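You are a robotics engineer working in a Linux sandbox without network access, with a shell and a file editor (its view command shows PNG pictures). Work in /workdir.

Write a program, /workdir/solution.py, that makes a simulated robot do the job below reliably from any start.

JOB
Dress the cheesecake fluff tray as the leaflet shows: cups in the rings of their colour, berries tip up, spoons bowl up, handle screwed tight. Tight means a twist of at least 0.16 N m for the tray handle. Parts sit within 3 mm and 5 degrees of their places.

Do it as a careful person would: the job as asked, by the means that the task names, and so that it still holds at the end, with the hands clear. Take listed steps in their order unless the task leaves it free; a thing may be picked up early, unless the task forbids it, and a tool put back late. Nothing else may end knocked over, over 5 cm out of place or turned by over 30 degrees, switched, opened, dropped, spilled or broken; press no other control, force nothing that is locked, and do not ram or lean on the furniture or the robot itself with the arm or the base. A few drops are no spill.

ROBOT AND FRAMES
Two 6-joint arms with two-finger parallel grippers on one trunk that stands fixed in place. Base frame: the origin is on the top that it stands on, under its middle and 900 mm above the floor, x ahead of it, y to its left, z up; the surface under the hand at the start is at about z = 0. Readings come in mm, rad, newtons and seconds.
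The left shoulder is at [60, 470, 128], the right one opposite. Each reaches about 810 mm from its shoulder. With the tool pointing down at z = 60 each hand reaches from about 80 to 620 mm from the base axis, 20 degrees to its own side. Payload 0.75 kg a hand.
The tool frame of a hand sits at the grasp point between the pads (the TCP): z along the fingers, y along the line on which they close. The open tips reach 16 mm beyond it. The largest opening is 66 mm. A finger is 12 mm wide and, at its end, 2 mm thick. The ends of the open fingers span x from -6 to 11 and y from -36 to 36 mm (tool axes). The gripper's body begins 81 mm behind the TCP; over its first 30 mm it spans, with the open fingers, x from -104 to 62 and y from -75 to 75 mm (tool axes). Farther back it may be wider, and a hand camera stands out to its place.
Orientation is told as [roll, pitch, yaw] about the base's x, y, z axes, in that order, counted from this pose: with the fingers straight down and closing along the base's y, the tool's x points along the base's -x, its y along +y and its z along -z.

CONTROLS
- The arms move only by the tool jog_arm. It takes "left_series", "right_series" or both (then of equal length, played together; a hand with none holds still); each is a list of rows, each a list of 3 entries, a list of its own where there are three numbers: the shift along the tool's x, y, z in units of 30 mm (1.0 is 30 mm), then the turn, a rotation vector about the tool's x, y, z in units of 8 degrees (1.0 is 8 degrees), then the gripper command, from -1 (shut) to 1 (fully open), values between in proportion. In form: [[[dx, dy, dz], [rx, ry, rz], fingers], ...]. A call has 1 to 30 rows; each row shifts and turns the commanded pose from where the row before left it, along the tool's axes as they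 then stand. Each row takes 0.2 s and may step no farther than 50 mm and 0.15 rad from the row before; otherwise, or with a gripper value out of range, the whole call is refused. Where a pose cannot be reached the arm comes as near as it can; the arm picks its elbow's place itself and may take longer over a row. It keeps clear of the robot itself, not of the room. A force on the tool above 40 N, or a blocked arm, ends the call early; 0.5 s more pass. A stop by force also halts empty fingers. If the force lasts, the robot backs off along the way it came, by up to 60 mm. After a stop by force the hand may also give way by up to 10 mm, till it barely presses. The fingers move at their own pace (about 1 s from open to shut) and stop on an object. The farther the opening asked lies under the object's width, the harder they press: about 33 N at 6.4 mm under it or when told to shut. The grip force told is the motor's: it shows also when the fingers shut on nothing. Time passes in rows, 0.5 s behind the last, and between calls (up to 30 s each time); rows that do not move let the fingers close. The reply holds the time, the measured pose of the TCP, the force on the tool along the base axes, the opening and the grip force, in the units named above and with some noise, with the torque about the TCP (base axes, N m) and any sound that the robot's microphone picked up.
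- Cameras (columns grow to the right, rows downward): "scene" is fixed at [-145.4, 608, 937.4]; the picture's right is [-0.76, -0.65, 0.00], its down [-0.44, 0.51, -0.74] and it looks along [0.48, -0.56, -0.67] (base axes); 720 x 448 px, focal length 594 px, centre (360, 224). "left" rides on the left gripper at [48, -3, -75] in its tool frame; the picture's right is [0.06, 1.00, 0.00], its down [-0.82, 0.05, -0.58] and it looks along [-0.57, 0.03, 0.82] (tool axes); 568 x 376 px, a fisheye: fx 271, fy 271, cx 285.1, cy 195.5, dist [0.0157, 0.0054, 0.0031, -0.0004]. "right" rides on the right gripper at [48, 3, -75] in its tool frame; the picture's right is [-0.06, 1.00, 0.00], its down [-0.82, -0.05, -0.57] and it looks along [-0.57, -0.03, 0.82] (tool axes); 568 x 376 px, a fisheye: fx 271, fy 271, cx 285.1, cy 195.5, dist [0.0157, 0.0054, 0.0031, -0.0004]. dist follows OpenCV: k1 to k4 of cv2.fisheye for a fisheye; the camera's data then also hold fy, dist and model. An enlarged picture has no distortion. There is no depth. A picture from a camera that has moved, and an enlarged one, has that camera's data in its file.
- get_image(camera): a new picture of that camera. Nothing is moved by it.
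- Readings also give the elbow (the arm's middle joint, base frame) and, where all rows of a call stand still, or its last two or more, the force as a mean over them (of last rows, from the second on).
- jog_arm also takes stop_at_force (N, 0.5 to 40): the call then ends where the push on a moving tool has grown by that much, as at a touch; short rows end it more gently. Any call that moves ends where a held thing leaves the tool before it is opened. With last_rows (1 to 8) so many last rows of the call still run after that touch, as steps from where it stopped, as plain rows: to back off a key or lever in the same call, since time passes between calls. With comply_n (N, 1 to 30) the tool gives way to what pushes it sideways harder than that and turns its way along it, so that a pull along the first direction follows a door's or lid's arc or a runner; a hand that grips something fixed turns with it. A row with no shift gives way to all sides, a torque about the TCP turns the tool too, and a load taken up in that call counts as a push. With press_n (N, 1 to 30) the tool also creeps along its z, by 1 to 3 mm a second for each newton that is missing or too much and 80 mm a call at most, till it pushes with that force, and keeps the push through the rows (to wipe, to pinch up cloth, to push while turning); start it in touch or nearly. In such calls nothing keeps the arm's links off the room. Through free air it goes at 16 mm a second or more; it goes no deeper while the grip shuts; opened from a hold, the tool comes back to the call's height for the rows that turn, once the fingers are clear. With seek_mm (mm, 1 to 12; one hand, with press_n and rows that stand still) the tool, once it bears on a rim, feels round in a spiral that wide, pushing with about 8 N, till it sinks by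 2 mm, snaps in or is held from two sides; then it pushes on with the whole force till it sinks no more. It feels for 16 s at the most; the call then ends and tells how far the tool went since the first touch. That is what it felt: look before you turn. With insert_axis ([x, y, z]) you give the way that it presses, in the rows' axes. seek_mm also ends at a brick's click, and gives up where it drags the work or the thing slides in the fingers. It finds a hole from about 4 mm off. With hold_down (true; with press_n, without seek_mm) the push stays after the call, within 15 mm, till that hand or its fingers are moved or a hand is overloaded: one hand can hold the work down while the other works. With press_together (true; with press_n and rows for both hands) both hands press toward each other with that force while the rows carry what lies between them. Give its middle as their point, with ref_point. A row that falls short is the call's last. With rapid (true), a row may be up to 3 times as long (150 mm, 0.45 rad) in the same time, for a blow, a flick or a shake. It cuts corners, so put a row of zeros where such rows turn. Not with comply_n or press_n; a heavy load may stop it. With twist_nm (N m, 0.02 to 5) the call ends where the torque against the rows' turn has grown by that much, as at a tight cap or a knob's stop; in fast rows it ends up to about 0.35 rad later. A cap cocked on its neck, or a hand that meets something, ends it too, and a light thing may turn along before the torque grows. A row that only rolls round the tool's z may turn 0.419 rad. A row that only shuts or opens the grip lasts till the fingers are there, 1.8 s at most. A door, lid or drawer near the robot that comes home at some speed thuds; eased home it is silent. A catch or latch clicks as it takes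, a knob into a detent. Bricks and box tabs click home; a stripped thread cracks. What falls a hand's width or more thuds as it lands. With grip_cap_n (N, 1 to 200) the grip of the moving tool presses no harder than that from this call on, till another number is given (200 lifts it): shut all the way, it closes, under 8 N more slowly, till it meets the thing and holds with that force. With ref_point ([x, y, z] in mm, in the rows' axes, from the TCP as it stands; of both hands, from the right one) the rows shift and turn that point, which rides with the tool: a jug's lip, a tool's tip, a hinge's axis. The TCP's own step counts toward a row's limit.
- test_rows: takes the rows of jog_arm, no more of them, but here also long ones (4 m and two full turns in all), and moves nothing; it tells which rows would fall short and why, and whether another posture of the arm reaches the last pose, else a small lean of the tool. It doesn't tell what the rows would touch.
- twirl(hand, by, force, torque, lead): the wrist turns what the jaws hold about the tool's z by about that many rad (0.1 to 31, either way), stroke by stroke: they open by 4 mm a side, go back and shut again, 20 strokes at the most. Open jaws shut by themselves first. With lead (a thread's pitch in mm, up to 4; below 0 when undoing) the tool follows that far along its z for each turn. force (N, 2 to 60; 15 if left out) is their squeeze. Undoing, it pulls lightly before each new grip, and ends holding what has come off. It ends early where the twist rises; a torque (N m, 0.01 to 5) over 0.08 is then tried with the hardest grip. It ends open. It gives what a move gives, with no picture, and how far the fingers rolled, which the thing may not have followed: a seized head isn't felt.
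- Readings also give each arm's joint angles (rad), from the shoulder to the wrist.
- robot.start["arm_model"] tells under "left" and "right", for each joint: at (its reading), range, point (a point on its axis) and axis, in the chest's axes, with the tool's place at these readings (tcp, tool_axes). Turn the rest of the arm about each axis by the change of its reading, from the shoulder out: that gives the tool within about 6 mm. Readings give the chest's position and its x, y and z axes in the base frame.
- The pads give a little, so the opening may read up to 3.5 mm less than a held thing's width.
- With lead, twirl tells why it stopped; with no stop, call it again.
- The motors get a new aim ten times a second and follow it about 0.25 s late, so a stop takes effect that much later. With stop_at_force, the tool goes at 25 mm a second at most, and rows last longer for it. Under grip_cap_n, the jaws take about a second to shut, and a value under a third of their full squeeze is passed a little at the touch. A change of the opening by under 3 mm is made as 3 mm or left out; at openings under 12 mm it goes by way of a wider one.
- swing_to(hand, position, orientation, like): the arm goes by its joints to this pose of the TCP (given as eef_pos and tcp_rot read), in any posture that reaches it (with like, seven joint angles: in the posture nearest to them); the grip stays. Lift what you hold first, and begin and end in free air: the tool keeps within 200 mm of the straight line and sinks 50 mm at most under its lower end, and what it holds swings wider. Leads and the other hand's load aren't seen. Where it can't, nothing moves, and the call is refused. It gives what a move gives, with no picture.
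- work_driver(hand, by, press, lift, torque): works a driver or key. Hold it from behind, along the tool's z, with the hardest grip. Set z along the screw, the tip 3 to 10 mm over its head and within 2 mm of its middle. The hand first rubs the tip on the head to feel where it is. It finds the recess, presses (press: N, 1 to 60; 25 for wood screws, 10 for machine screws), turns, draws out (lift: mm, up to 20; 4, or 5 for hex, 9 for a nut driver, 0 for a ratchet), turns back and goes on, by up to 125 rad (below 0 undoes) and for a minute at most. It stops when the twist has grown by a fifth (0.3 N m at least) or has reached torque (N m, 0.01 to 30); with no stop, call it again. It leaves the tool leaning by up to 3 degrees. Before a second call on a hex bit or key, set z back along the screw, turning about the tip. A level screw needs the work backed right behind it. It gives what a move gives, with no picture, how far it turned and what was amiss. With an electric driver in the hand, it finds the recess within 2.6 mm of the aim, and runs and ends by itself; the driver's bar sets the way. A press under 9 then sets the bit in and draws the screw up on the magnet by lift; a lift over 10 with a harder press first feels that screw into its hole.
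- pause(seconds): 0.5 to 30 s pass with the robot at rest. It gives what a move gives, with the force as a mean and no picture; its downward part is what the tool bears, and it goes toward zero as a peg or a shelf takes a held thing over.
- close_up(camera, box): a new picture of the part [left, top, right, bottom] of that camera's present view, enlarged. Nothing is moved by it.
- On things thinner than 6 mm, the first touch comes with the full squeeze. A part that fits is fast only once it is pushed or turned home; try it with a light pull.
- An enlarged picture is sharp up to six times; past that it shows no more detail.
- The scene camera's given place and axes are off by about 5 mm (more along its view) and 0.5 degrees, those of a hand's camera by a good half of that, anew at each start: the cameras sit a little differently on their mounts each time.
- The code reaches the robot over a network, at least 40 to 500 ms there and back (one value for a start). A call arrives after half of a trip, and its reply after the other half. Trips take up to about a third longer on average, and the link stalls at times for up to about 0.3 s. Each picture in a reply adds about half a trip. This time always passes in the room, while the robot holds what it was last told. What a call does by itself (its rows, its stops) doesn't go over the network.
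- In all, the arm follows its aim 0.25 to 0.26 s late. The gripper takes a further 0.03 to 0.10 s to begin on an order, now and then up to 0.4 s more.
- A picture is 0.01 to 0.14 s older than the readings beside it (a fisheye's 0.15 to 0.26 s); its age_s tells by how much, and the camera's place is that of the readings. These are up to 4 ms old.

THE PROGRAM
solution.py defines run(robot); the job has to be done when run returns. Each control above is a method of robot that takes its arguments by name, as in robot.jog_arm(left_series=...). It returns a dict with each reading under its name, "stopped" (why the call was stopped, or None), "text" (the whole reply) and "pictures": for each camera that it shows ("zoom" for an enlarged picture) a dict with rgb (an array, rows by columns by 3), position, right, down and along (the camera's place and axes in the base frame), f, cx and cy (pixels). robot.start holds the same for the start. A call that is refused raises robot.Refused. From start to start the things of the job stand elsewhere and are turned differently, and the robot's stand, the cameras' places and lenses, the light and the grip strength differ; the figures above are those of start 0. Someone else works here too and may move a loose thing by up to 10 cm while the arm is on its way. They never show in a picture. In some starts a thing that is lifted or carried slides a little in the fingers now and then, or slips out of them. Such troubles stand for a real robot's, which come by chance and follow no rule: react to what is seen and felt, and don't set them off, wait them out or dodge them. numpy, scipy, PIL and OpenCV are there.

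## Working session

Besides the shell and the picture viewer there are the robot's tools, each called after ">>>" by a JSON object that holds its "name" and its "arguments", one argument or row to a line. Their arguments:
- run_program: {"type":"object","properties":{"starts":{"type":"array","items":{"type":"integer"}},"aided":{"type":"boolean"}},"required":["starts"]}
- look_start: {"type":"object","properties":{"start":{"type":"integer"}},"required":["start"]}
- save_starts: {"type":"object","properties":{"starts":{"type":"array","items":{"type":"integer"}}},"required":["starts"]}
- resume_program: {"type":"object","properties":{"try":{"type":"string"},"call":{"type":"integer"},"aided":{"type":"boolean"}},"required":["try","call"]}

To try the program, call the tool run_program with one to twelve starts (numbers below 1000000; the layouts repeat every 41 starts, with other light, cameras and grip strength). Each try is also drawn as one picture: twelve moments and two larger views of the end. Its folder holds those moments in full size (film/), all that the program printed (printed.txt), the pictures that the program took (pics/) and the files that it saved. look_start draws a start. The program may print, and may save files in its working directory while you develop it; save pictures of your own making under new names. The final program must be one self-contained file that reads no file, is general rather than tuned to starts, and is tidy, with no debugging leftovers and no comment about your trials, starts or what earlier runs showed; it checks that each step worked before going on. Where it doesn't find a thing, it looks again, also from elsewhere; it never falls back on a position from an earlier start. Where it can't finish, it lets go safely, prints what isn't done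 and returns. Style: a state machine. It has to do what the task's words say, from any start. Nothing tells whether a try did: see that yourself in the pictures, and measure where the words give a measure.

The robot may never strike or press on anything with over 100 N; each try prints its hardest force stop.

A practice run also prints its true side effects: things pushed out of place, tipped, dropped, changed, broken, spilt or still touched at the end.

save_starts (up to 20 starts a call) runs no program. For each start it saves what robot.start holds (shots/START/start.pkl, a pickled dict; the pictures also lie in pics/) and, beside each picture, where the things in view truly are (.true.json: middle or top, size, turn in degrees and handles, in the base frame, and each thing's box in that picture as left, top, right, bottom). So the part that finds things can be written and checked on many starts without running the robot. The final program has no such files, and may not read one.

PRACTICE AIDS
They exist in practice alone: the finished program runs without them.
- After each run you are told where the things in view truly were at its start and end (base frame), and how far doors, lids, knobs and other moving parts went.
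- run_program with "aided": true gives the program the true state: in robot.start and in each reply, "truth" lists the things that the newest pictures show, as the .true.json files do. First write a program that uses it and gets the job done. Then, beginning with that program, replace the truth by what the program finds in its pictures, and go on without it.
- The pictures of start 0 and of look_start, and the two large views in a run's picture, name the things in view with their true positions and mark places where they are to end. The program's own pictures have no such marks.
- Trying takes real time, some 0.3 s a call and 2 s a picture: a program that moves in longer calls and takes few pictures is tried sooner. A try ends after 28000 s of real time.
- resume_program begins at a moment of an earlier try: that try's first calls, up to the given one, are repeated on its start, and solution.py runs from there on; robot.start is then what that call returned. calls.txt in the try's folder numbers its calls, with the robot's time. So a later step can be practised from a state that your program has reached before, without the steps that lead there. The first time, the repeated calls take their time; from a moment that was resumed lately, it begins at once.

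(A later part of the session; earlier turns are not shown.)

```bash
cd /workdir && cat src/40_tray.py src/45_shapes.py src/47_scan.py
```

```text
# ---------------------------------------------------------------- the tray and the fingers in a picture

BOARD = 64.0                # height of the board that everything stands on
DECK = BOARD + 18.0         # the tray's upper face
TRAY_RADIUS, RING_RADIUS = 120.0, 29.0
WELLS = 80.0 * around(6)    # tray frame: origin on the deck, x through a vanilla ring
SLEEVES = 104.0 * around(12)[1::2]


def tray_outline():
    """Points of the rings' outer edges and of the deck's rim, with the way to the blue side."""
    spokes, rim = around(48), around(144)
    points = np.vstack([well + RING_RADIUS * spokes for well in WELLS] + [TRAY_RADIUS * rim])
    return points, np.vstack([spokes] * 6 + [-rim]), np.arange(len(points)) >= 6 * len(spokes)


def spot_tray(view):
    """The tray's rough pose from a plan view of the picture, or None."""
    cell, half = 3.0, 150
    ticks = np.arange(-half, half + 1) * cell
    middle = view.hit(view.centre, DECK)
    middle = view.eye + unit(middle - view.eye) * [1, 1, 0] * min(np.linalg.norm(middle - view.eye), 1500) * 0.8
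    grid = np.stack(np.meshgrid(ticks + middle[0], ticks + middle[1], [DECK], indexing="ij"), -1)[:, :, 0]
    pixels = view.project(grid)
    plan = view.colours(pixels)
    lit = view.contains(pixels) & (plan.mean(-1) > 55)
    blue = lit & (warmth(plan) < -0.06) & (warmth(plan) > -0.75)
    evidence = (blue * 1.0 - (lit & (warmth(plan) > 0))).astype(np.float32)
    offsets = np.stack(np.meshgrid(ticks[half - 45:half + 46], ticks[half - 45:half + 46], indexing="ij"), -1)
    best = (0.0, None)
    for angle in np.radians(np.arange(0, 60, 5)):
        wells = WELLS @ rot(UP * angle).T
        ring = np.linalg.norm(offsets[:, :, None] - wells[:, :2], axis=-1).min(-1) < RING_RADIUS
        pattern = np.where(ring, -1.2, np.where(np.linalg.norm(offsets, axis=-1) < TRAY_RADIUS, 1.0, -0.4))
        match = cv2.matchTemplate(evidence, pattern.astype(np.float32), cv2.TM_CCORR) / np.abs(pattern).sum()
        i, j = np.unravel_index(match.argmax(), match.shape)
        if match[i, j] > best[0]:
            best = (match[i, j], frame(grid[i + 45, j + 45], rot(UP * angle)))
    return best[1] if best[0] > 0.33 else None


def turned_like(pose, tray):
    """A pose of the tray, turned by sixths to lie as nearly as it can like another."""
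    return spun(pose, np.round(wrap(bearing(tray[:3, 0]) - bearing(pose[:3, 0])) * 3 / np.pi) * np.pi / 3)


def fit_tray(view, pose):
    """Fits the tray's edges in a picture. Gives its pose, the information on that and the share found."""
    points, blue_side, is_rim = tray_outline()
    for reach in (12, 8, 4, 2, 2):
        world, outward = apply(pose, points), blue_side @ pose[:3, :3].T
        lines = Profiles(view, world, np.cross(outward, UP), outward, reach)
        pixels, strength, warm, blue = lines.best(-lines.slope(warmth(lines.rgb)))
        expected = lines.in_view & ~(is_rim & (np.sum((world - view.eye) * outward, 1) > 0))
        found = (expected & (strength > 0.12) & (warmth(blue) < warmth(warm) - 0.15) & (warmth(blue) < 0.03)
                 & (blue.mean(1) > 45) & (warm.mean(1) > 40))
        if found.sum() < 20:
            return pose, np.zeros((6, 6)), 0.0
        pose, misfit, information = align(view, pose, world[found], pixels[found], lines.normal[found],
                                          max(0.5, reach / 5), [15, 15, 15, 0.1, 0.1, 0.1])
    return pose, information, np.sum(np.abs(misfit) < 0.8) / expected.sum()


def finger_outline(opening):
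    """The edges of the fingertips that the hand's camera sees: points, tangents and outward ways, tool frame."""
    parts = []
    for side in (-1, 1):
        y = side * opening / 2
        for corner, tangent, outward, steps in (
                ([-0.83, y, 15.3], [-0.363, side * 0.102, -1], [0, -side, 0], np.linspace(2, 30, 24)),
                ([-0.83, y, 15.3], [1, 0, 0], [0, -side, 0], np.linspace(2, 8, 6)),
                ([9.23, y + side * 1.65, 15.3], [0.19, side * 0.467, -1], [1, 0, 0.3], np.linspace(2, 22, 24))):
            parts += [(np.array(corner) + step * np.array(tangent), tangent, outward) for step in steps]
    return [np.array(column, float) for column in zip(*parts)]


def fit_fingers(views, mount):
    """The camera's pose on the tool and the information on it, from pictures with the fingers open."""
    points, tangents, outward = finger_outline(views[0].opening)
    blend = copy(views[0])
    blend.pose, blend.rgb = mount, np.mean([view.rgb for view in views], 0)
    hand = frame(mount[:3, 3])
    local = points - mount[:3, 3]
    for reach in (18, 8, 3, 2):
        world = apply(hand, local)
        lines = Profiles(blend, world, tangents, outward, reach)
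        pixels, strength, _, _ = lines.best(lines.slope(np.log(lines.rgb.mean(-1) + 25)))
        found = strength > 0.1
        hand, misfit, information = align(blend, hand, world[found], pixels[found], lines.normal[found],
                                          max(0.5, reach / 5), [4, 4, 4, 0.007, 0.007, 0.007])
    if np.sum(np.abs(misfit) < 0.8) < 0.7 * len(points):
        return None
    return frame(mount[:3, 3]) @ invert(hand) @ mount, loosen(information, 0.15, 0.002)


def loosen(information, shift, turn):
    """The information left when an error of this size is added to a pose."""
    extra = np.diag([shift] * 3 + [turn] * 3) ** 2
    return np.linalg.solve(np.eye(6) + information @ extra, information)


def sighting(view, tray, seen, information):
    """Where the camera stood, given that the tray stands at one pose and was seen at another."""
    correction = tray @ invert(seen)
    camera = correction @ view.pose
    to_tray = np.kron(np.eye(2), correction[:3, :3].T) @ lever(tray[:3, 3] - camera[:3, 3])
    return view.angles, camera, to_tray.T @ loosen(information, 0.12, 0.0007) @ to_tray


# ---------------------------------------------------------------- things and their outlines

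class Shape:
    """A solid lofted about z from (radius, height) levels, with its foot at the origin.

    rings are circles (radius, height) that show as lines, and glass is a clear shape round it.
    With thickness, the half thickness along x at each level, the sections are flat bars.
    """

    def __init__(self, levels, rings=(), thickness=None, glass=None, red=False, facets=36):
        radii, heights = np.array(levels, float).T
        run = np.r_[0, np.cumsum(np.hypot(np.diff(radii), np.diff(heights)))]
        marks = np.unique(np.concatenate([np.linspace(a, b, int((b - a) / 3) + 2) for a, b in zip(run, run[1:])]))
        self.radii, self.heights = np.interp(marks, run, radii), np.interp(marks, run, heights)
        self.radius, self.height, self.red, self.flat = radii.max(), heights.max(), red, thickness is not None
        self.glass, self.roughness = glass, 0.9 if red else 0.25
        if self.flat:
            widths = np.c_[np.interp(marks, run, thickness), self.radii, 0 * marks]
            sections = widths[:, None] * [[1, 1, 0], [-1, 1, 0], [-1, -1, 0], [1, -1, 0]]
        else:
            sections = self.radii[:, None, None] * around(facets)
        self.mesh = sections + self.heights[:, None, None] * UP
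        beside = np.roll(self.mesh, -1, 1)
        normals = unit(np.cross(beside[:-1] - self.mesh[1:], beside[1:] - self.mesh[:-1]))
        caps = np.broadcast_to(UP, normals[:1].shape)
        self.normals = np.concatenate([-caps, normals, caps])
        self.rings = np.reshape([radius * around(facets) + height * UP for radius, height in rings], (-1, facets, 3))

    def edges(self, eye):
        """Middles, spans and outward ways of the edges that show from an eye in the shape's frame."""
        mesh, normals = self.mesh, self.normals
        front = np.sum(normals * (eye - np.concatenate([mesh[:1], mesh])), -1) > 0
        level = front[:-1] != front[1:]
        upright = (front != np.roll(front, 1, 1))[1:-1]
        starts = np.vstack([mesh[level], mesh[:-1][upright], self.rings.reshape(-1, 3)])
        ends = np.vstack([np.roll(mesh, -1, 1)[level], mesh[1:][upright], np.roll(self.rings, -1, 1).reshape(-1, 3)])
        outward = np.vstack([(normals[:-1] + normals[1:])[level], (normals + np.roll(normals, 1, 1))[1:-1][upright],
                             self.rings.reshape(-1, 3) * [1, 1, 0]])
        own = (starts + ends) / 2, ends - starts, unit(outward)
        return [np.vstack(pair) for pair in zip(own, self.glass.edges(eye))] if self.glass else own

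    def corners(self, pose):
        return apply(pose, np.vstack([part.mesh.reshape(-1, 3) for part in (self, self.glass) if part]))

    def resting(self, rotation, point):
        """The pose at which the shape, turned like this, has its middle over a point and touches down at its height."""
        pose = frame(point - rotation[:, 2] * self.height / 2, rotation)
        return shifted(pose, UP * (point[2] - self.corners(pose)[:, 2].min()))

    def holds(self, points):
        """Which points, in the shape's frame, lie inside it."""
        radius = np.interp(points[:, 2], self.heights, self.radii, 0, 0)
        return np.hypot(points[:, 0], points[:, 1]) < radius

    def hides(self, eye, points, slack):
        """Which points lie behind the solid, grown by slack; all in the shape's frame."""
        way = points - eye
        nearest = -(way[:, :2] @ eye[:2]) / (np.sum(way[:, :2] ** 2, 1) + 1e-9)
        shares = np.c_[nearest, (self.heights - eye[2]) / (way[:, 2:] + 1e-9)]
        probes = eye + shares[..., None] * way[:, None]
        radius = np.interp(probes[..., 2], self.heights, self.radii)
        inside = (np.hypot(probes[..., 0], probes[..., 1]) < radius + slack) & (shares > 0)
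        inside &= (probes[..., 2] > self.heights[0] - 0.01) & (probes[..., 2] < self.height + 0.01)
        return np.any(inside & ((1 - shares) * np.linalg.norm(way, axis=1)[:, None] > 1.0), 1)


CUP = Shape([(20.2, 0), (20.2, 14), (22.6, 19), (24.7, 26), (25.8, 32), (26.3, 38), (26.3, 62.5), (22.5, 66.6)],
            [(26.6, 62.5)], glass=Shape([(24.5, 18), (27.2, 27), (28.2, 36), (28.2, 62)]))
BERRY = Shape([(8.4, 0), (11.8, 2.6), (13.5, 8.6), (13.2, 14.6), (11.5, 21.1), (7.7, 26.6), (3.5, 30.6), (0.8, 31.9)],
              red=True)
SPOON = Shape([(3.9, 0), (3.5, 28), (2.5, 73), (6, 76), (9, 81.5), (10, 88), (9, 94.5), (6, 100), (2.2, 102.6)],
              thickness=[1.25, 1.25, 1.25, 0.9, 0.7, 0.7, 0.7, 0.7, 0.6])
HANDLE = Shape([(9, 0), (9, 12), (5, 19), (5, 111), (10, 112), (14, 118), (15, 132), (12, 142)],
               [(9, 12), (12, 142)])
TUBE = Shape([(9, 0), (9, 26)], [(8.8, 26), (5.6, 26), (4.5, 25)], facets=24)
SLEEVE = Shape([(7.9, 0), (7.9, 28)], [(7.9, 28), (6.5, 28), (4.6, 26.5)], facets=24)
RING = Shape([(29, -0.1), (29, 0)], [(22.6, 0)], facets=48)
PLATE = Shape([(120, -10), (120, 0)], [(120, 0)], facets=144)
STUD = Shape([(11.1, 0), (11.1, 3.5), (4, 3.6), (4, 16)], [(11.1, 3.5)], facets=24)


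def behind_fingers(view, points):
    """Which points the fingers of the hand that took the picture hide."""
    planes = np.array([[0, 0, 1, 16.5], [-1, 0, 0.4, 8.5], [1, 0, 0.26, 14.7],
                       [0, -1, -0.1, -0.8], [0, 1, 0.48, 10.5], [0, 0, -1, 70]])
    hidden = np.zeros(len(points), bool)
    for side in (-1, 1):
        local = apply(invert(view.hand), np.vstack([view.eye, points])) * [1, side, 1] - [0, view.opening / 2, 0]
        beyond = local @ planes[:, :3].T - planes[:, 3]
        at_eye, at_point = beyond[0], beyond[1:]
        share = at_eye / (at_eye - at_point + 1e-9)
        enter = np.where(at_eye > 0, np.where(at_point > 0, 2, share), 0).max(1)
        hidden |= enter < np.where(at_point > 0, share, 1).min(1)
    return hidden


def in_sight(view, points):
    """The pixels of the points, and which of them the picture shows past the fingers."""
    pixels = view.project(points)
    return pixels, view.contains(pixels) & ~behind_fingers(view, points.reshape(-1, 3)).reshape(pixels.shape[:-1])


def redness(rgb):
    return np.log((rgb[..., 0] + 8) / (rgb[..., 1] + 8))


def red_mask(view):
    """How surely each pixel shows a berry; its seeds are filled in."""
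    mask = np.clip((redness(cv2.GaussianBlur(view.rgb, (0, 0), 0.6)) - 0.35) / 0.6, 0, 1)
    size = 2 * int(view.focal / 100) + 1
    return cv2.morphologyEx(mask, cv2.MORPH_CLOSE, cv2.getStructuringElement(cv2.MORPH_ELLIPSE, (size, size)))


def gradients(image):
    return cv2.Sobel(image, cv2.CV_32F, 1, 0) / 8, cv2.Sobel(image, cv2.CV_32F, 0, 1) / 8


def line_field(rgb):
    """The sharp edges of a picture as vectors at twice their angle."""
    mix = np.float32([[0.33, 1.5, 0], [0.34, -1.5, 1.5], [0.33, 0, -1.5]])
    gx, gy = gradients(cv2.GaussianBlur(np.log(rgb + 20) @ mix, (0, 0), 0.9))
    power = np.sum(gx ** 2 + gy ** 2, -1)
    around_it = cv2.GaussianBlur(power, (0, 0), 2.5) + 4 * np.percentile(power, 35) + 1e-6
    way = unit(np.stack([np.sum(gx ** 2 - gy ** 2, -1), np.sum(2 * gx * gy, -1)], -1))
    return way * np.clip(power / around_it - 0.7, 0, 1.5)[..., None]


def edge_field(view, red, blur=0):
    """A picture's line field, or with red the outward ways of its red patches."""
    if (red, blur) not in view.fields:
        if blur:
            field = cv2.GaussianBlur(edge_field(view, red), (0, 0), blur) * np.hypot(1, blur)
        elif red:
            field = -4 * np.stack(gradients(cv2.GaussianBlur(red_mask(view), (0, 0), 1.0)), -1)
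        else:
            field = line_field(view.rgb)
        view.fields[red, blur] = field.astype(np.float32)
    return view.fields[red, blur]


class Outline:
    """The edges that parts (shape, pose) should show in a picture, and how they move with a twist about origin."""

    def __init__(self, view, parts, origin, others=()):
        self.view, self.red = view, parts[0][0].red
        pieces = []
        for shape, pose in parts:
            points, spans, outward = shape.edges(apply(invert(pose), view.eye))
            pieces.append((apply(pose, points), spans @ pose[:3, :3].T, outward @ pose[:3, :3].T))
        points, spans, outward = (np.vstack(column) for column in zip(*pieces))
        pixels = view.project(points)
        spans = view.project(points + spans / 2) - view.project(points - spans / 2)
        lengths = np.linalg.norm(spans, axis=1)
        keep = view.contains(pixels)
        for shape, pose in parts:
            if not shape.flat:
                keep &= ~shape.hides(*(apply(invert(pose), p) for p in (view.eye, points)), -0.6)
        whole = np.sum(lengths[keep | ~view.contains(pixels)])
        keep &= ~behind_fingers(view, points)
        for shape, pose in others:
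            if keep.any() and in_the_way(view.eye, points[keep], pose[:3, 3] + pose[:3, 2] * shape.height / 2,
                                         np.hypot(shape.radius, shape.height / 2)):
                keep &= ~shape.hides(*(apply(invert(pose), p) for p in (view.eye, points)), 0.5)
        self.points, self.pixels, self.lengths = points[keep], pixels[keep], lengths[keep]
        self.shown = self.lengths.sum() / (whole + 1e-9)
        shifts = np.stack([view.project(self.points + 0.1 * axis) - self.pixels for axis in np.eye(3)], -1) * 10
        self.motion = np.concatenate([shifts, np.cross((self.points - origin)[:, None], shifts)], -1)
        normals = unit(spans[keep, ::-1] * [1, -1])
        self.normals = normals * np.sign(np.einsum("nk,nkj,nj->n", normals, shifts, outward[keep]) + 1e-9)[:, None]
        x, y = self.normals.T
        self.probes = self.normals if self.red else np.c_[x ** 2 - y ** 2, 2 * x * y]
        self.across = np.einsum("nk,nkj->nj", self.normals, self.motion)

    def response(self, pixels, blur=0):
        """How well the picture's edges agree with each edge of the outline, put at these pixels."""
        field = self.view.colours(pixels, edge_field(self.view, self.red, blur))
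        return np.einsum("...nk,nk->...n", field, self.probes) * self.view.contains(pixels, 1)

    def merit(self, pixels, slack):
        """The mean response of the outline put at these pixels, each good to slack mm."""
        blur = max(1, round(self.view.scale(self.points.mean(0)) * slack))
        return np.clip(self.response(pixels, blur), -0.5, 1.0) @ self.lengths / self.lengths.sum()

    def nearest_edges(self, reach):
        """For each edge, how far off along its normal the picture shows one, and how strongly."""
        offsets = np.arange(-2 * reach - 1.5, 2 * reach + 1.6, 0.5)
        response = np.maximum(self.response(self.pixels + offsets[:, None, None] * self.normals), 0)
        peak = np.clip((response * np.exp(-0.5 * (offsets / reach) ** 2)[:, None]).argmax(0), 3, len(offsets) - 4)
        window = peak + np.arange(-3, 4)[:, None]
        near = np.take_along_axis(response, window, 0) ** 2
        return np.sum(near * offsets[window], 0) / (near.sum(0) + 1e-9), np.minimum(np.sqrt(near.max(0)) / 0.5, 1)


def in_the_way(eye, points, centre, radius):
    way = points - eye
    share = np.clip(way @ (centre - eye) / np.sum(way ** 2, 1), 0, 1)
    return np.linalg.norm(eye + share[:, None] * way - centre, axis=1).min() < radius


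def covariance(shift, turn, axes=np.eye(3)):
    """The covariance of a twist with these standard deviations along and about the given axes."""
    basis = np.kron(np.eye(2), axes) * np.r_[np.broadcast_to(shift, 3), np.broadcast_to(turn, 3)]
    return basis @ basis.T + 1e-10 * np.eye(6)


class Fit:
    """Where a picture shows rigid parts (shape, pose) that are expected, with some doubt, to stand about pose.

    Holds the pose found, the information on it, the share of the outline that is in view
    (shown) and the share of that which the picture bears out (score).
    """

    TRIALS = 2500

    def __init__(self, view, parts, pose, doubt, others=()):
        self.view, self.expected, self.others = view, pose, others
        self.parts = [(shape, invert(pose) @ place) for shape, place in parts]
        self.stiffness = np.linalg.inv(doubt)
        self.pose, self.information, self.score, self.shown = pose, np.zeros((6, 6)), 0.0, 0.0
        roughness = view.scale(pose[:3, 3]) * parts[0][0].roughness
        self.grain, self.play = max(1.0, roughness), roughness if parts[0][0].red else 0.1
        outline = self.outline()
        if len(outline.points) >= 12:
            self.pose = nudge(pose, self._search(outline, doubt))
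            self._refine()

    def outline(self):
        return Outline(self.view, [(shape, self.pose @ place) for shape, place in self.parts],
                       self.pose[:3, 3], self.others)

    def _search(self, outline, doubt):
        """The best of many twists, tried ever closer round the best so far on an ever sharper picture."""
        random = np.random.default_rng(0)
        weights = outline.lengths / outline.lengths.sum()
        effect = (outline.across.T * weights) @ outline.across
        blur = int(np.clip(np.sqrt(np.trace(effect @ doubt)) / 4, 1, 8))
        twists, scatter = np.zeros((1, 6)), 1.6 * doubt
        for blur in np.maximum([blur, (blur + 1) // 2, (blur + 3) // 4, 1], int(self.grain / 2)).tolist():
            steps = random.normal(size=(self.TRIALS, 6)) @ np.linalg.cholesky(scatter).T
            twists = np.vstack([twists, twists[np.arange(self.TRIALS) % len(twists)] + steps])
            moved = (twists @ outline.motion.reshape(-1, 6).T).reshape(len(twists), -1, 2) + outline.pixels
            merit = np.minimum(outline.response(moved, blur), 1.0) @ weights
            merit = merit - 0.006 * np.sum(twists @ self.stiffness * twists, 1)
            twists = twists[np.argsort(-merit)[:40]]
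            scatter = np.linalg.inv(4 * self.stiffness + effect / (0.7 * blur) ** 2)
        return twists[0]

    def _refine(self):
        """Least squares on the nearest edges, allowing the outline to be a little wider or more oval than modelled."""
        stiffness = np.diag(np.r_[np.zeros(6), np.full(3, self.play ** -2)])
        stiffness[:6, :6] = self.stiffness
        for reach in np.array([2.5, 2.0, 1.5, 1.5]) * self.grain:
            outline = self.outline()
            if len(outline.points) < 12:
                self.score = 0.0
                return
            offsets, strength = outline.nearest_edges(reach)
            weights = strength * np.minimum(outline.lengths / 12, 1)
            x, y = outline.normals.T
            effect = np.c_[outline.across, np.ones(len(x)), x ** 2 - y ** 2, 2 * x * y]
            change, drift = np.zeros(9), np.r_[difference(self.pose, self.expected), np.zeros(3)]
            for _ in range(5):
                misfit = offsets - effect @ change
                weighted = effect.T * weights / (0.6 * self.grain ** 2 + misfit ** 2)
                normal = weighted @ effect + stiffness
                change = np.linalg.solve(normal, weighted @ offsets - stiffness @ drift)
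            self.pose = nudge(self.pose, change[:6])
            self.information = np.linalg.inv(np.linalg.inv(normal)[:6, :6]) - self.stiffness
            borne_out = strength * np.exp(-0.5 * (misfit / (1.2 * self.grain)) ** 2)
            self.score, self.shown = float(borne_out @ outline.lengths / outline.lengths.sum()), outline.shown


def observe(views, parts, pose, doubt, others=(), camera=(1.3, 0.006)):
    """Weighs what several pictures show of the parts. Gives their pose, the mean score and the sum of shares shown.

    camera tells how far each picture's pose may be off, in mm and rad.
    """
    camera_doubt = covariance(*camera)
    parts = [(shape, invert(pose) @ place) for shape, place in parts]
    borne_out = shown = 0.0
    for view in views:
        fit = Fit(view, [(shape, pose @ place) for shape, place in parts], pose, doubt + camera_doubt, others)
        borne_out, shown = borne_out + fit.score * fit.shown, shown + fit.shown
        if fit.score > 0.3 and fit.shown > 0.3:
            pose = nudge(pose, doubt @ np.linalg.solve(doubt + camera_doubt, difference(fit.pose, pose)))
            doubt = np.linalg.inv(np.linalg.inv(doubt) + loosen(fit.information, *camera))
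    return pose, borne_out / max(shown, 0.6), shown


def likeliest(views, shape, poses, others, slack):
    """Of these poses of a shape, each good to slack mm, the one that the pictures bear out best."""
    def merit(pose):
        borne_out, shown = 0.0, 0.3
        for view in views:
            outline = Outline(view, [(shape, pose)], pose[:3, 3], others)
            if outline.shown > 0.2:
                borne_out += outline.shown * outline.merit(outline.pixels[None], slack)[0]
                shown += outline.shown
        return borne_out / shown

    return max(poses, key=merit)


# ---------------------------------------------------------------- looking for things

def lattice(centre, reach, step, heights):
    """Points up to reach (in x, in y) from a centre, indexed by x, y and height."""
    xs, ys = (centre[axis] + np.arange(-far, far, step) for axis, far in enumerate(np.broadcast_to(reach, 2)))
    return np.stack(np.meshgrid(xs, ys, heights, indexing="ij"), -1)


def peaks(merit, width, count):
    """The indices of the highest summits of an array."""
    summits = np.argwhere((merit == maximum_filter(merit, width)) & (merit > 0))
    return sorted(map(tuple, summits), key=lambda index: -merit[index])[:count]


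def on_side(azimuth, angle=np.pi / 2):
    """The rotation that tips a standing thing toward an azimuth."""
    return rot(UP * azimuth) @ rot([0.0, angle, 0.0])


def scan_standing(views, shapes, pose, reach, others, count=12):
    """Slides shapes level, up to reach each way from pose. Gives the poses at which they suit the pictures best."""
    step, tile = 2.5, 12
    cells = lattice([0, 0], reach, step, [0.0])[:, :, 0]
    merit = np.zeros(cells.shape[:2])
    for i, j in product(*(range(0, size, tile) for size in merit.shape)):
        block = np.s_[i:i + tile, j:j + tile]
        middle = cells[block].mean((0, 1))
        place, shown = shifted(pose, middle), 0.3
        for view in views:
            if not view.contains(view.project(apply(place, UP * shapes[0].height / 2)), -15):
                continue
            outline = Outline(view, [(shape, place) for shape in shapes], place[:3, 3], others)
            if outline.shown > 0.25:
                moved = outline.pixels + np.einsum("nkj,abj->abnk", outline.motion[..., :3], cells[block] - middle)
                merit[block] += outline.shown * outline.merit(moved, step / 2.5)
                shown += outline.shown
        merit[block] /= shown
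    return [shifted(pose, cells[index]) for index in peaks(merit, 7, count)]


def scan_lying(views, shape, centre, reach, count=6):
    """The poses at which a shape that lies at the height of centre suits plan views of the pictures best."""
    step, azimuths = 1.25, np.radians(np.arange(0, 360, 5))
    height = apply(shape.resting(on_side(0.0), centre), UP * shape.height / 2)[2]
    cells = lattice(centre, reach + shape.height / 2, step, [height])[:, :, 0]
    field, seen = 0.0, 0.5
    for view in views:
        pixels, shown = in_sight(view, cells)
        shown = cv2.erode(shown.astype(np.uint8), np.ones((5, 5)))[..., None]
        field, seen = field + line_field(view.colours(pixels)) * shown, seen + shown
    field = cv2.GaussianBlur((field / seen).astype(np.float32), (0, 0), 1.0)
    half, merits = int(shape.height / step), []
    for azimuth in azimuths:
        pose = frame(-heading(azimuth) * shape.height / 2, on_side(azimuth))
        eye = apply(invert(pose), 2000 * UP)
        points, spans, _ = shape.edges(eye)
        shown = shape.flat | ~shape.hides(eye, points, -0.6)
        points, (x, y, _) = apply(pose, points[shown]), pose[:3, :3] @ spans[shown].T
        lengths, kernel = np.hypot(x, y) + 1e-9, np.zeros((2 * half + 1, 2 * half + 1, 2), np.float32)
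        np.add.at(kernel, tuple(np.rint(points[:, :2] / step).astype(int).T + half),
                  np.c_[x ** 2 - y ** 2, -2 * x * y] / (lengths * lengths.sum())[:, None])
        merits.append(sum(cv2.filter2D(field[..., k], -1, kernel[..., k], borderType=cv2.BORDER_CONSTANT)
                          for k in range(2)))
    return [shape.resting(on_side(azimuths[k]), np.r_[cells[i, j, :2], centre[2]])
            for k, i, j in peaks(np.array(merits), (9, 13, 13), count)]


def scan_red(views, centre, reach, known, count=5):
    """Points at any height that the pictures agree lie in the thick of a berry other than the known ones."""
    radius = 12.0
    cells = lattice(centre, reach, 4.0, np.arange(radius, DECK + 95, 4.0))
    merit, seen = 0.0, 1.0
    for view in views:
        red, covered = (red_mask(view) > 0.5).astype(np.uint8), np.zeros(view.rgb.shape[:2], np.uint8)
        for point in known:
            cv2.circle(covered, np.rint(view.project(point)).astype(int).tolist(), int(15 * view.scale(point)), 1, -1)
        pixels, shown = in_sight(view, cells)
        shown &= view.colours(pixels, covered) == 0
        depth = view.colours(pixels, cv2.distanceTransform(red * (1 - covered), cv2.DIST_L2, 3))
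        depth = depth * np.linalg.norm(cells - view.eye, axis=-1) / view.focal
        merit, seen = merit + shown * np.sqrt(np.clip(1 - np.abs(depth / radius - 1), 0, 1)), seen + shown
    merit = merit / seen
    return [cells[index] for index in peaks(merit, 7, count) if merit[index] > 0.2]


def find_board(views, tray):
    """The pose of the board's middle and its half sizes, from plan views of its wood."""
    cells, votes = lattice(tray[:3, 3], (300, 520), 5.0, [BOARD])[:, :, 0], 0
    for view in views:
        pixels, shown = in_sight(view, cells)
        rgb = view.colours(pixels)
        wood = (rgb.mean(-1) > 60) & (warmth(rgb) > np.where(rgb[..., 0] > 245, 0.12, 0.28))
        votes = votes + np.where(wood, 1, -1) * (shown & (np.linalg.norm(cells - view.eye, axis=-1) < 480))
    off_tray = np.linalg.norm((cells - tray[:3, 3])[..., :2], axis=-1)
    wood = ((votes > 0) | (off_tray < TRAY_RADIUS)).astype(np.uint8)
    for operation, size in ((cv2.MORPH_CLOSE, 5), (cv2.MORPH_OPEN, 11)):
        wood = cv2.morphologyEx(wood, operation, np.ones((size, size)))
    labels = cv2.connectedComponents(wood)[1]
    middle, size, angle = cv2.minAreaRect(cells[labels == labels.flat[off_tray.argmin()]][:, :2].astype(np.float32))
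    return frame([*middle, BOARD], rot(UP * np.radians(angle))), np.array(size) / 2
```

```bash
cd /workdir && cat src/50_room.py src/60_parts.py
```

```text
# ---------------------------------------------------------------- keeping clear

BACK_WALL, SIDE_WALL = 545.0, 640.0    # the room left to the arms: ahead of the robot and to either side
WAY_MARGIN = 11.0                      # clearance kept on the way, mm
IDLE_HAND = np.array([[0, 0, -20, 55], [0, 0, -90, 90], [-90, 0, -114, 45], [0, 0, -170, 55]], float)


def hand_spheres(opening):
    """Spheres (x, y, z, radius) that cover the gripper, tool frame."""
    spheres = []
    for depth in (0, 5, 11, 18, 26, 35, 45, 55, 66, 78):
        xs = np.linspace(-0.8 - 0.4 * min(depth, 68), 9.2 + 0.26 * min(depth, 68), 2 + depth // 15)
        ys = opening / 2 + np.linspace(0.1 * depth, 1.7 + 0.48 * depth, 2 + depth // 25)
        spheres += [(x, side * y, 15.3 - depth, 0.3) for x in xs for y in ys for side in (-1, 1)]
    spheres += [(x, y, -82, 11) for x in (-10, 10) for y in range(-68, 69, 17)]
    spheres += [(50, 0, -84, 14), (32, 0, -92, 14), (0, 0, -125, 42), (0, 0, -160, 42), (0, 0, -200, 42)]
    spheres += [(x, 0, -114, 32) for x in (-45, -75, -102)]
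    return np.array(spheres, float)


def arm_spheres(chain, angles):
    """Spheres that cover the arm from above its shoulder to its wrist."""
    joints = chain.real(angles)[2]
    shares = np.linspace(0, 1, 8)[:, None]
    centres = np.vstack([joints[1] + (0.5 + shares / 2) * (joints[2] - joints[1]),
                         joints[2] + shares * (joints[4] - joints[2])])
    return np.c_[centres, np.full(len(centres), 42.0)]


def carried(pose, spheres):
    return np.c_[apply(pose, spheres[:, :3]), spheres[:, 3]]


def hand_at(point, azimuth, tilt):
    """The tool pose that has the fingertips at a point."""
    rotation = hand_rotation(azimuth, tilt)
    return frame(point - rotation @ PINCH, rotation)


def between(start, goal, stride):
    change = difference(goal, start)
    steps = int(max(np.linalg.norm(change[:3]), 150 * np.linalg.norm(change[3:])) / stride) + 1
    return [nudge(start, change * share) for share in np.linspace(0, 1, steps + 1)]


def overlap(discs, spheres, gap):
    """Which discs (x, y, radius) come within a gap of the box that holds the spheres in plan."""
    low, high = (spheres[:, :2] - spheres[:, 3:]).min(0), (spheres[:, :2] + spheres[:, 3:]).max(0)
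    return np.all((discs[:, :2] + discs[:, 2:] + gap > low) & (discs[:, :2] - discs[:, 2:] - gap < high), 1)


class Room:
    """What an arm has to keep clear of: a floor, the walls, upright posts (x, y, radius, top) and spheres."""

    def __init__(self, floor, posts=(), spheres=()):
        self.floor = floor
        self.posts = np.reshape(posts, (-1, 4)).astype(float)
        self.spheres = np.reshape(spheres, (-1, 4)).astype(float)

    def clearance(self, spheres):
        """The least gap between these spheres and the room, up to a little over the margin."""
        centres, radii = spheres[:, :3], spheres[:, 3]
        x, y, z = centres.T
        gap = min(WAY_MARGIN + 2, (z - radii).min() - self.floor, SIDE_WALL - (np.abs(y) + radii).max(),
                  BACK_WALL + (0.25 * (z - BOARD) - x - radii).min())
        low = z - radii < self.posts[:, 3].max(initial=0) + gap
        if low.any():
            x, y, z, radius = spheres[low].T[..., None]
            near = (self.posts[:, 3] + gap > (z - radius).min()) & overlap(self.posts[:, :3], spheres[low], gap)
            px, py, girth, top = self.posts[near].T
            beside, above = np.hypot(x - px, y - py) - girth, z - top
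            apart = np.where((beside > 0) & (above > 0), np.hypot(beside, above), np.maximum(beside, above))
            gap = (apart - radius).min(initial=gap)
        near = self.spheres[overlap(self.spheres[:, [0, 1, 3]], spheres, gap)]
        return float((cdist(centres, near[:, :3]) - radii[:, None] - near[:, 3]).min(initial=gap))

    def along(self, poses, spheres):
        """The least clearance of spheres that ride with the tool through these poses."""
        return min(self.clearance(carried(pose, spheres)) for pose in poses)

    def admits(self, arm, path):
        """Whether there is a path of joint angles and the arm's links are clear all along it."""
        return path is not None and all(self.clearance(arm_spheres(arm.chain, angles)) > 0 for angles in path)

    def route(self, arm, goal, spheres):
        """Poses by which the hand, with these spheres, gets from where it is to the goal; None if there are none."""
        start = arm.pose
        ends = [(pose[:3, 3], self.along([pose], spheres) - 1.0) for pose in (start, goal)]
        if ends[1][1] < -1 or not self.admits(arm, arm.reach(goal)):
            return None

        def clear(pose):
            need = min([WAY_MARGIN] + [gap + np.linalg.norm((pose[:3, 3] - end) * [0.15, 0.15, 0.04])
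                                       for end, gap in ends])
            return self.along([pose], spheres) >= need

        def passable(*poses):
            return all(clear(step) for stride in (45.0, 10.0)
                       for a, b in zip(poses, poses[1:]) for step in between(a, b, stride))

        def gates(end):
            """Poses above an end, some drawn in toward the shoulder or pushed out, that lead straight to it."""
            inward = unit((arm.chain.shoulder - end[:3, 3]) * [1, 1, 0])
            poses = [shifted(end, rise * UP + back * inward)
                     for rise in (0, 12, 25, 40, 55, 70, 90, 115, 145, 180) for back in (0, 30, 70, -40)]
            return [end] + [pose for pose in poses[1:] if arm.chain.strain(pose) < 0.995 and passable(end, pose)]

        def ways():
            yield [start, goal]
            sideways = np.cross(UP, unit((goal - start)[:3, 3] * [1, 1, 0]))
            options = []
            for first, last, detour in product(gates(start), gates(goal), (0, 50, -50, 120, -120)):
                legs = np.linalg.norm(np.diff([pose[:3, 3] for pose in (start, first, last, goal)], axis=0), axis=1)
                options.append((legs @ [1.5, 1, 1.5] + 1.5 * abs(detour), first, detour, last))
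            for _, first, detour, last in sorted(options, key=lambda option: option[0]):
                middle = shifted(nudge(first, difference(last, first) / 2), detour * sideways)
                yield [first] + [middle] * (detour != 0) + [last]

        for way in islice((way for way in ways() if passable(*way)), 150):
            poses = [pose for pose in way if pose is not start and pose is not goal] + [goal]
            if self.admits(arm, arm.trace(poses)):
                return poses
        return None

    def postures(self, arm, choices, opening, way_in):
        """Of (penalty, tool pose, ...) choices, those that the arm can take by their way in, the best first."""
        spheres, rated = hand_spheres(opening), []
        for choice in choices:
            penalty, pose = choice[:2]
            askew = abs(wrap(bearing(facing(pose)) - bearing(pose[:3, 3] - arm.chain.shoulder)))
            if askew < 1.9 and arm.chain.strain(pose) < 0.99 and self.along([pose], spheres) > 2:
                way = way_in(pose)
                gap = self.along([step for a, b in zip(way, way[1:]) for step in between(a, b, 13.0)], spheres)
                strain = max(0.0, max(arm.chain.strain(step) for step in way) - 0.94)
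                if gap > 2:
                    rated.append((min(gap, 9) - 100 * strain - 1.5 * askew - penalty, way, choice))
        for _, way, choice in sorted(rated, key=lambda entry: -entry[0]):
            if self.admits(arm, arm.reach(*way)):
                yield choice


def vantage(arm, point, azimuth, slant, distance):
    """The tool pose whose camera sees a point, clear of the fingers, from this far and this slant off the vertical."""
    rotation = hand_rotation(azimuth, slant - np.radians(12))
    way = heading(azimuth) * np.sin(slant) - UP * np.cos(slant)
    return frame(point - distance * way - rotation @ arm.chain.mount[:3, 3], rotation)


# ---------------------------------------------------------------- the parts and their places

FLAVOURS = {"vanilla": (0.04, 0.14), "strawberry": (0.38, -0.04), "cocoa": (0.36, 0.28)}   # log R/G, log G/B
FLUFF = np.vstack([radius * around(16) for radius in (8, 14, 20)]) + UP * 62               # points of a cup's top


def tint(views, points):
    """The middling hue that pictures show at these points, as log R/G and log G/B."""
    colours = [np.full((1, 3), 255.0)]
    for view in views:
        pixels, shown = in_sight(view, points)
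        colours.append(view.colours(pixels)[shown])
    colours = np.vstack(colours)
    peak = colours.max(1)
    colours = colours[np.argsort(peak)[:max(8, np.sum(peak < 250))]] + 8
    return np.median(np.log(colours[:, :2] / colours[:, 1:]), 0)


def flavours(tints):
    """The flavour of each of up to six tints, two of each at the most."""
    names = [name for name in FLAVOURS for _ in range(2)]
    cost = [[np.sum((hue - FLAVOURS[name]) ** 2) for name in names] for hue in tints]
    return [names[column] for column in linear_sum_assignment(np.reshape(cost, (-1, 6)))[1]]


class Part:
    """A loose thing of the job: where it is believed to be, and how its kind is handled.

    Lengths are in mm. pinch is the height over its foot at which the fingertips take it, waist
    the same when it has fallen over, and tilts are the hand's leans in degrees, the best first.
    openings are those of the fingers on their way in and out, the second for tight places. hover
    is how far back and up from the part the hand waits and looks. The part is aimed from the
    heights over and low above its seat, trued up at the height near and let go at depth. sure is
    the score of a fit that counts.
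    """

    stand = None        # the shape that it comes standing in
    stands_alone = True
    azimuths = np.radians(np.arange(0, 360, 10))
    rises = (0,)        # how much higher it may be taken for want of room
    skews = (0, 180)    # the hand's azimuths from the axis of a fallen one, in degrees
    force = 200
    probe = 1.5         # how far to one side it is tried when it does not go in
    slide = (1.0, 0.6, 4.0), (0.008, 0.025, 0.0)    # how far it may sit off in the fingers: along, across, up
    play = (2.0, 2.0, 0.5), (0.015, 0.015, 0.0)     # and in its seat

    def __init__(self, arm, pose):
        self.arm, self.pose, self.opening = arm, pose, self.openings[0]
        self.flavour = self.seat = None
        self.lost, self.searches, self.attempts = False, 0, 0

    @property
    def middle(self):
        return apply(self.pose, UP * self.shape.height / 2)

    @property
    def tipped(self):
        return lean(self.pose) > np.radians(25)

    def spheres(self):
        """Spheres that cover the part and what it may slide by, in its own frame."""
        levels = zip(self.shape.radii[::2], self.shape.heights[::2])
        return np.array([[*(radius * spoke + height * UP), 2.0] for radius, height in [(8, -3), *levels]
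                         for spoke in around(4 if radius < 8 else 10)])

    def grasps(self):
        """(penalty, tool pose) for the ways in which the hand can take the part."""
        if not self.tipped:
            return [(2.0 * rank + rise, self.pose @ hand_at(UP * (self.pinch + rise), azimuth, np.radians(tilt)))
                    for rank, tilt in enumerate(self.tilts) for azimuth in self.azimuths for rise in self.rises]
        waist, axis = apply(self.pose, UP * self.waist), bearing(self.pose[:3, 2])
        skews = [skew for skew in np.radians(self.skews)
                 if np.ptp(self.shape.corners(self.pose) @ heading(axis + skew + np.pi / 2)) < self.opening - 5]
        return [(0.03 * abs(tilt) + 0.8 * rise + 5 * abs(np.sin(skew)),
                 hand_at(waist + UP * rise, axis + skew, np.radians(tilt)))
                for skew in skews for rise in (0, 3, 6)
                for tilt in (-42, -36, -28, -14, 0, 14, 28, 40, 48, 54, 60)]

    def way_in(self, tool):
        """The poses by which the open hand comes down to a pose round the part."""
        back, up = (0, 55) if self.tipped else self.hover
        return [shifted(tool, UP * up - back * facing(tool)), shifted(tool, UP * 0.7 * up), tool]

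    def rests(self, place):
        """The poses in which the part may come to rest in its seat."""
        return [place]

    def offset(self, pose, place):
        """How far, in plan, the part's middle at a pose is from where it should be."""
        return (apply(pose, UP * self.shape.height / 2) - place[:3, 3]) * [1, 1, 0]


class Cup(Part):
    name, count, shape, sure = "cup", 6, CUP, 0.43
    pinch, waist, tilts = 47.0, 42.0, (33, 38, 28, 43)
    openings, widths = (FULL_OPENING, 62.0), (50, 60)
    hover, lift, over, low, near, depth = (20, 53), 20, 42, 14, 3.5, -1.5
    tolerance = 3.2


class Spoon(Part):
    name, count, shape, sure = "spoon", 6, SPOON, 0.36
    pinch, waist, tilts = 63.0, 63.0, (48, 53, 43, 57, 37, 31)
    openings, widths = (30.0, 25.5), (0.3, 9)
    hover, lift, over, low, near, depth = (35, 20), 42, 46, 33, 5.0, -3.0
    stand, stands_alone, azimuths, rises = TUBE, False, np.radians([90, 270]), (0, 7)
    probe, tolerance = 2.0, 2.0
    slide = (0.5, 0.6, 4.0), (0.008, 0.008, 0.0)
    play = 0.4, (0.012, 0.012, 0.0)

    def offset(self, pose, place):
        """The sleeve leaves a spoon room to be off only across its blade."""
        return place[:3, 0] * (super().offset(pose, place) @ place[:3, 0])

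    def rests(self, place):
        pivot = upright(place) @ frame(UP * 13)
        return [pivot @ frame([0, 0, 0], rot(np.radians([along, across, 0]))) @ frame(-UP * 13)
                for along in (-2.3, 0, 2.3) for across in range(-8, 9, 2)]


class Berry(Part):
    name, count, shape, sure = "berry", 6, BERRY, 0.5
    pinch, waist, tilts = 14.0, 13.0, (24, 31, 38, 17, 44, 50)
    openings, widths = (40.0, 34.0), (20, 35)
    hover, lift, over, low, near, depth = (4, 48), 20, 26, 10, 3.0, 0.0
    skews, force, probe, tolerance = range(0, 360, 20), 6.3, 0.0, 1.9
    slide = (0.5, 0.6, 4.0), (0.005, 0.005, 0.0)


class Handle(Part):
    name, count, shape, sure = "handle", 1, HANDLE, 0.45
    pinch, waist, tilts = 124.0, 98.0, (26, 30, 22, 34)
    openings, widths = (44.0, 38.0), (7, 33)
    hover, lift, over, low, near, depth = (15, 50), 30, 24, 13, 3.0, -1.0
    stands_alone, tolerance = False, 4.0
    slide = (1.0, 0.6, 4.0), (0.008, 0.012, 0.0)
    play = (0.5, 0.5, 4.0), (0.03, 0.03, 0.0)


class Seat:
    """A place on the tray for one part, as the point where its foot goes in the tray's frame."""

    def __init__(self, kind, place, flavour=None, rests_on=None):
        self.kind, self.place, self.flavour, self.rests_on = kind, place, flavour, rests_on
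        self.part, self.done = None, False
        self.blocked = 0            # how often the part would not go in
        self.bias = np.zeros(3)     # how far to aim off, going by how its part came to rest before
        self.offset = None          # how far off its part stands, if a slight shift will put that right
        self.put = None             # where the arm took the part to be as it let go, tray frame, and its grasp

    def __str__(self):
        return " ".join(filter(None, [self.flavour, self.kind.name]))

    def take(self, part):
        self.part, part.seat = part, self

    def vacate(self):
        self.part.seat = None
        self.part, self.done, self.offset, self.put = None, False, None, None


def posts(shape, pose):
    """Upright posts (x, y, radius, top) that hold a shape, each for one length of it."""
    points = shape.corners(pose)
    pieces = 4 if shape is BERRY else 1 + int(shape.height * np.sin(lean(pose)) / max(12, shape.radius))
    found = []
    for piece in np.array_split(points[np.argsort(points @ pose[:3, 2])], pieces):
        centre = (piece.min(0) + piece.max(0))[:2] / 2
        found.append([*centre, np.linalg.norm(piece[:, :2] - centre, axis=1).max(), piece[:, 2].max()])
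    return found


class Table:
    """What is known of the board, the tray, its seats, the parts and the stands they came in."""

    DISH = 60.0         # height of the hollow in the fluff over a cup's foot
    WELL = 9.0          # depth of a ring's well
    THREAD = 9.0        # height over the deck at which the handle rests before it is screwed down
    BOSS = 3.0          # and after
    LEAN = 0.04         # a spoon stands firmest with an edge against its sleeve

    def __init__(self, tray, views):
        self.tray, self.parts, self.stands = tray, [], []
        self.board, self.board_size = find_board(views, tray)
        rings = flavours([tint(views, apply(tray, well + 26 * around(24))) for well in WELLS])
        cups = [Seat(Cup, well - UP * self.WELL, flavour) for well, flavour in zip(WELLS, rings)]
        self.seats = (cups + [Seat(Spoon, sleeve + UP * 0.5) for sleeve in SLEEVES]
                      + [Seat(Berry, cup.place + UP * self.DISH, rests_on=cup) for cup in cups]
                      + [Seat(Handle, UP * self.THREAD)])

    def spot(self, seat):
        """Where a seat's part is to stand; a berry goes between the middles of its ring and of its cup."""
        spot, under = apply(self.tray, seat.place), seat.rests_on
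        return spot + (under.part.pose[:3, 3] - spot) * [0.5, 0.5, 0] if under and under.done else spot

    def on_tray(self, point):
        return span(point, self.tray[:3, 3]) < TRAY_RADIUS

    def on_board(self, point, margin):
        return np.all(np.abs(apply(invert(self.board), point)[..., :2]) < self.board_size - margin, -1)

    def seated(self, seat, like):
        """The due pose in a seat that is most like another; a spoon's blade lies along the vanilla rings' line."""
        pose = upright(frame(self.spot(seat), like[:3, :3]))
        if seat.kind is not Spoon:
            return pose
        vanilla = next(ring for ring in self.seats if ring.flavour == "vanilla")
        line = unit(self.tray[:3, :3] @ vanilla.place * [1, 1, 0])
        pose = spun(pose, wrap(2 * (bearing(line) - bearing(pose[:3, 1]))) / 2)
        return nudge(pose, np.r_[0, 0, 0, self.LEAN * np.cross(UP, line)])

    def screwed_down(self):
        seat = self.seats[-1]
        return seat.done and seat.part.pose[2, 3] < DECK + (self.THREAD + self.BOSS) / 2

    def move_tray(self, tray):
        for part in self.parts:
            if part.seat:
                part.pose = tray @ invert(self.tray) @ part.pose
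        self.tray = tray

    def fittings(self):
        """The tray's own shapes."""
        return ([(PLATE, self.tray), (STUD, self.tray)] + [(RING, self.tray @ frame(well)) for well in WELLS]
                + [(SLEEVE, self.tray @ frame(sleeve)) for sleeve in SLEEVES])

    def things(self, *without):
        """The shapes of the stands and the parts, but for these."""
        return self.stands + [(part.shape, part.pose) for part in self.parts if part not in without and not part.lost]

    def solids(self, *without):
        return self.fittings() + self.things(*without)

    def posts(self, *without):
        return np.vstack([posts(*solid) for solid in self.solids(*without)])

    def sight_tray(self, view, spot, *without, held=(), cups=True):
        """How the tray lies round a spot as one picture shows it: the move from where it is believed, or None."""
        filled = [seat.part for seat in self.seats[:6] if cups and seat.done and seat.part not in without]
        near, far = [], self.things(*without, *filled) + list(held)
        for shape, pose in self.fittings() + [(CUP, cup.pose) for cup in filled]:
            (near if shape is PLATE or span(pose[:3, 3], spot) < 115 else far).append((shape, pose))
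        for spread in (2.0, 7.0):
            fit = Fit(view, near, frame(spot), covariance([spread, spread, 1.5], 0.0025 * spread), far)
            if fit.score > 0.38:
                return fit.pose @ frame(-spot)
        return None

    def is_free(self, pose, shape):
        """Whether a shape at this pose can be there, for all that is known."""
        core = apply(pose, (shape.mesh * [0.6, 0.6, 0.8] + UP * 0.1 * shape.height)[::2].reshape(-1, 3))
        under_tray = self.on_tray(core.mean(0)) and core[:, 2].min() < DECK - self.WELL - 2
        return not under_tray and not any(other.holds(apply(invert(place), core)).any()
                                          for other, place in self.things() if shape is not SPOON or other is not TUBE)

    def at_rest(self, shape, pose):
        """A pose that was seen, trued up if the shape stands or lies on something level."""
        pose = upright(pose) if lean(pose) < np.radians(30 if shape is BERRY else 4) else pose
        gaps = np.array([0.0, BOARD, DECK, DECK - self.WELL + self.DISH]) - shape.corners(pose)[:, 2].min()
        gap = gaps[np.abs(gaps).argmin()]
        return shifted(pose, UP * gap * (abs(gap) < 3.5))

    def is_open(self, seat, part):
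        """Whether a seat waits for this part, with nothing else lying in it."""
        strays = [other for other in self.parts if other is not part and not (other.seat or other.lost)]
        return (not seat.done and seat.kind is type(part) and seat.flavour == part.flavour
                and (seat.part is part or not (seat.part or part.seat))
                and (seat.rests_on is None or seat.rests_on.done)
                and all(span(other.middle, self.spot(seat)) > part.shape.radius + 8 for other in strays))

    def free_places(self, part, shoulder):
        """A few places on the board with room round them, handy to a shoulder."""
        places = apply(self.board, lattice([0, 0], self.board_size, 25.0, [0.0]).reshape(-1, 3))
        others = self.posts(part)
        room = (cdist(places[:, :2], others[:, :2]) - others[:, 2]).min(1)
        rating = np.minimum(room, 75) - 0.2 * np.abs(np.linalg.norm((places - shoulder)[:, :2], axis=1) - 350)
        usable = self.on_board(places, 65) & (room > part.shape.height / 2 + 20)
        return places[usable][np.argsort(-rating[usable])][:9:3]

    def rate(self, kind, views, poses, tipped=False, stand=False):
        """(score, pose) for those of these rough poses that suit the pictures and are free, the best first."""
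        shapes, others, found = [kind.shape] + [kind.stand] * stand, self.solids(), []
        doubt = covariance(2.5, 0.12) if tipped else covariance([3, 3, 0.5], [0.005, 0.005, 0.25 * kind.shape.flat])
        for pose in poses:
            if self.is_free(pose, kind.shape):
                middle = frame(apply(pose, UP * kind.shape.height / 2 * tipped))
                seen, score, _ = observe(views, [(shape, pose) for shape in shapes], middle, doubt, others)
                pose = seen @ invert(middle) @ pose
                found.append((score, pose if tipped else upright(pose)))
        best = []
        for score, pose in sorted(found, key=lambda entry: -entry[0]):
            if all(span(pose[:3, 3], other[:3, 3]) > 1.7 * kind.shape.radius for _, other in best):
                best.append((score, pose))
        return best

    def leaning(self, part, views):
        """The pose of a flat part that stands in a stand, with the lean along its blade that the pictures show."""
        doubt = covariance(0.3, [0.03, 0.005, 0.0], part.pose[:3, :3])
        seen = observe(views, [(part.shape, part.pose)], part.pose, doubt, self.solids(part), (1.3, 0.003))[0]
        angle = np.clip(rotvec(part.pose[:3, :3].T @ seen[:3, :3])[0], -self.LEAN, self.LEAN)
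        return part.pose @ frame([0, 0, 0], rot([angle, 0.0, 0.0]))

    def find_standing(self, kind, views, centre, reach):
        """(score, pose) of what the pictures show of this kind standing at the height of centre, the best first."""
        shapes, poses = [kind.shape] + [kind.stand] * (kind.stand is not None), []
        for yaw in np.radians([0, 60, 120] if kind.shape.flat else [0]):
            poses += scan_standing(views, shapes, spun(frame(centre), yaw), reach, self.solids())
        poses = [pose for pose in poses if self.on_board(pose[:3, 3], 16)
                 and span(pose[:3, 3], self.tray[:3, 3]) > TRAY_RADIUS + 0.6 * kind.shape.radius]
        if kind is Cup:
            poses = [pose for pose in poses
                     if cdist([tint(views, apply(pose, FLUFF))], list(FLAVOURS.values())).min() < 0.3]
        return self.rate(kind, views, poses, stand=kind.stand is not None)

    def find_anywhere(self, part, views, centre, reach):
        """(score, pose) of what may be a lost part round a centre, standing or not, the best first."""
        kind = type(part)
        if kind is Berry:
            known = [other.middle for other in self.parts if isinstance(other, Berry) and not other.lost]
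            poses = [self.turn_berry(views, point) for point in scan_red(views, centre, reach, known)]
            return self.rate(kind, views, poses, tipped=True)
        found = self.find_standing(kind, views, np.r_[centre[:2], BOARD], reach)
        poses = [self.seated(seat, np.eye(4)) for seat in self.seats if seat.kind is kind and not seat.part]
        for level in (BOARD, DECK, DECK + CUP.height - self.WELL):
            for pose in scan_lying(views, kind.shape, np.r_[centre[:2], level], reach):
                middle = apply(pose, UP * kind.shape.height / 2)
                if self.on_board(middle, 0) and self.on_tray(middle) == (level > BOARD):
                    poses.append(pose)
        if kind is Cup:
            poses += scan_standing(views, [CUP], frame(self.tray[:3, 3]), TRAY_RADIUS, self.solids(), 4)
        return sorted(found + self.rate(kind, views, poses + [part.pose], tipped=True), key=lambda entry: -entry[0])

    def turn_berry(self, views, point):
        """The pose of the berry whose thickest part is at a point."""
        turns = [on_side(azimuth, angle) for angle in np.radians(np.arange(0, 180, 21))
                 for azimuth in np.linspace(0, 2 * np.pi, 1 + int(16 * np.sin(angle)), endpoint=False)]
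        poses = [frame(point - 13.0 * turn[:, 2], turn) for turn in turns]
        return likeliest(views, BERRY, poses, self.solids(), 1.5)
```

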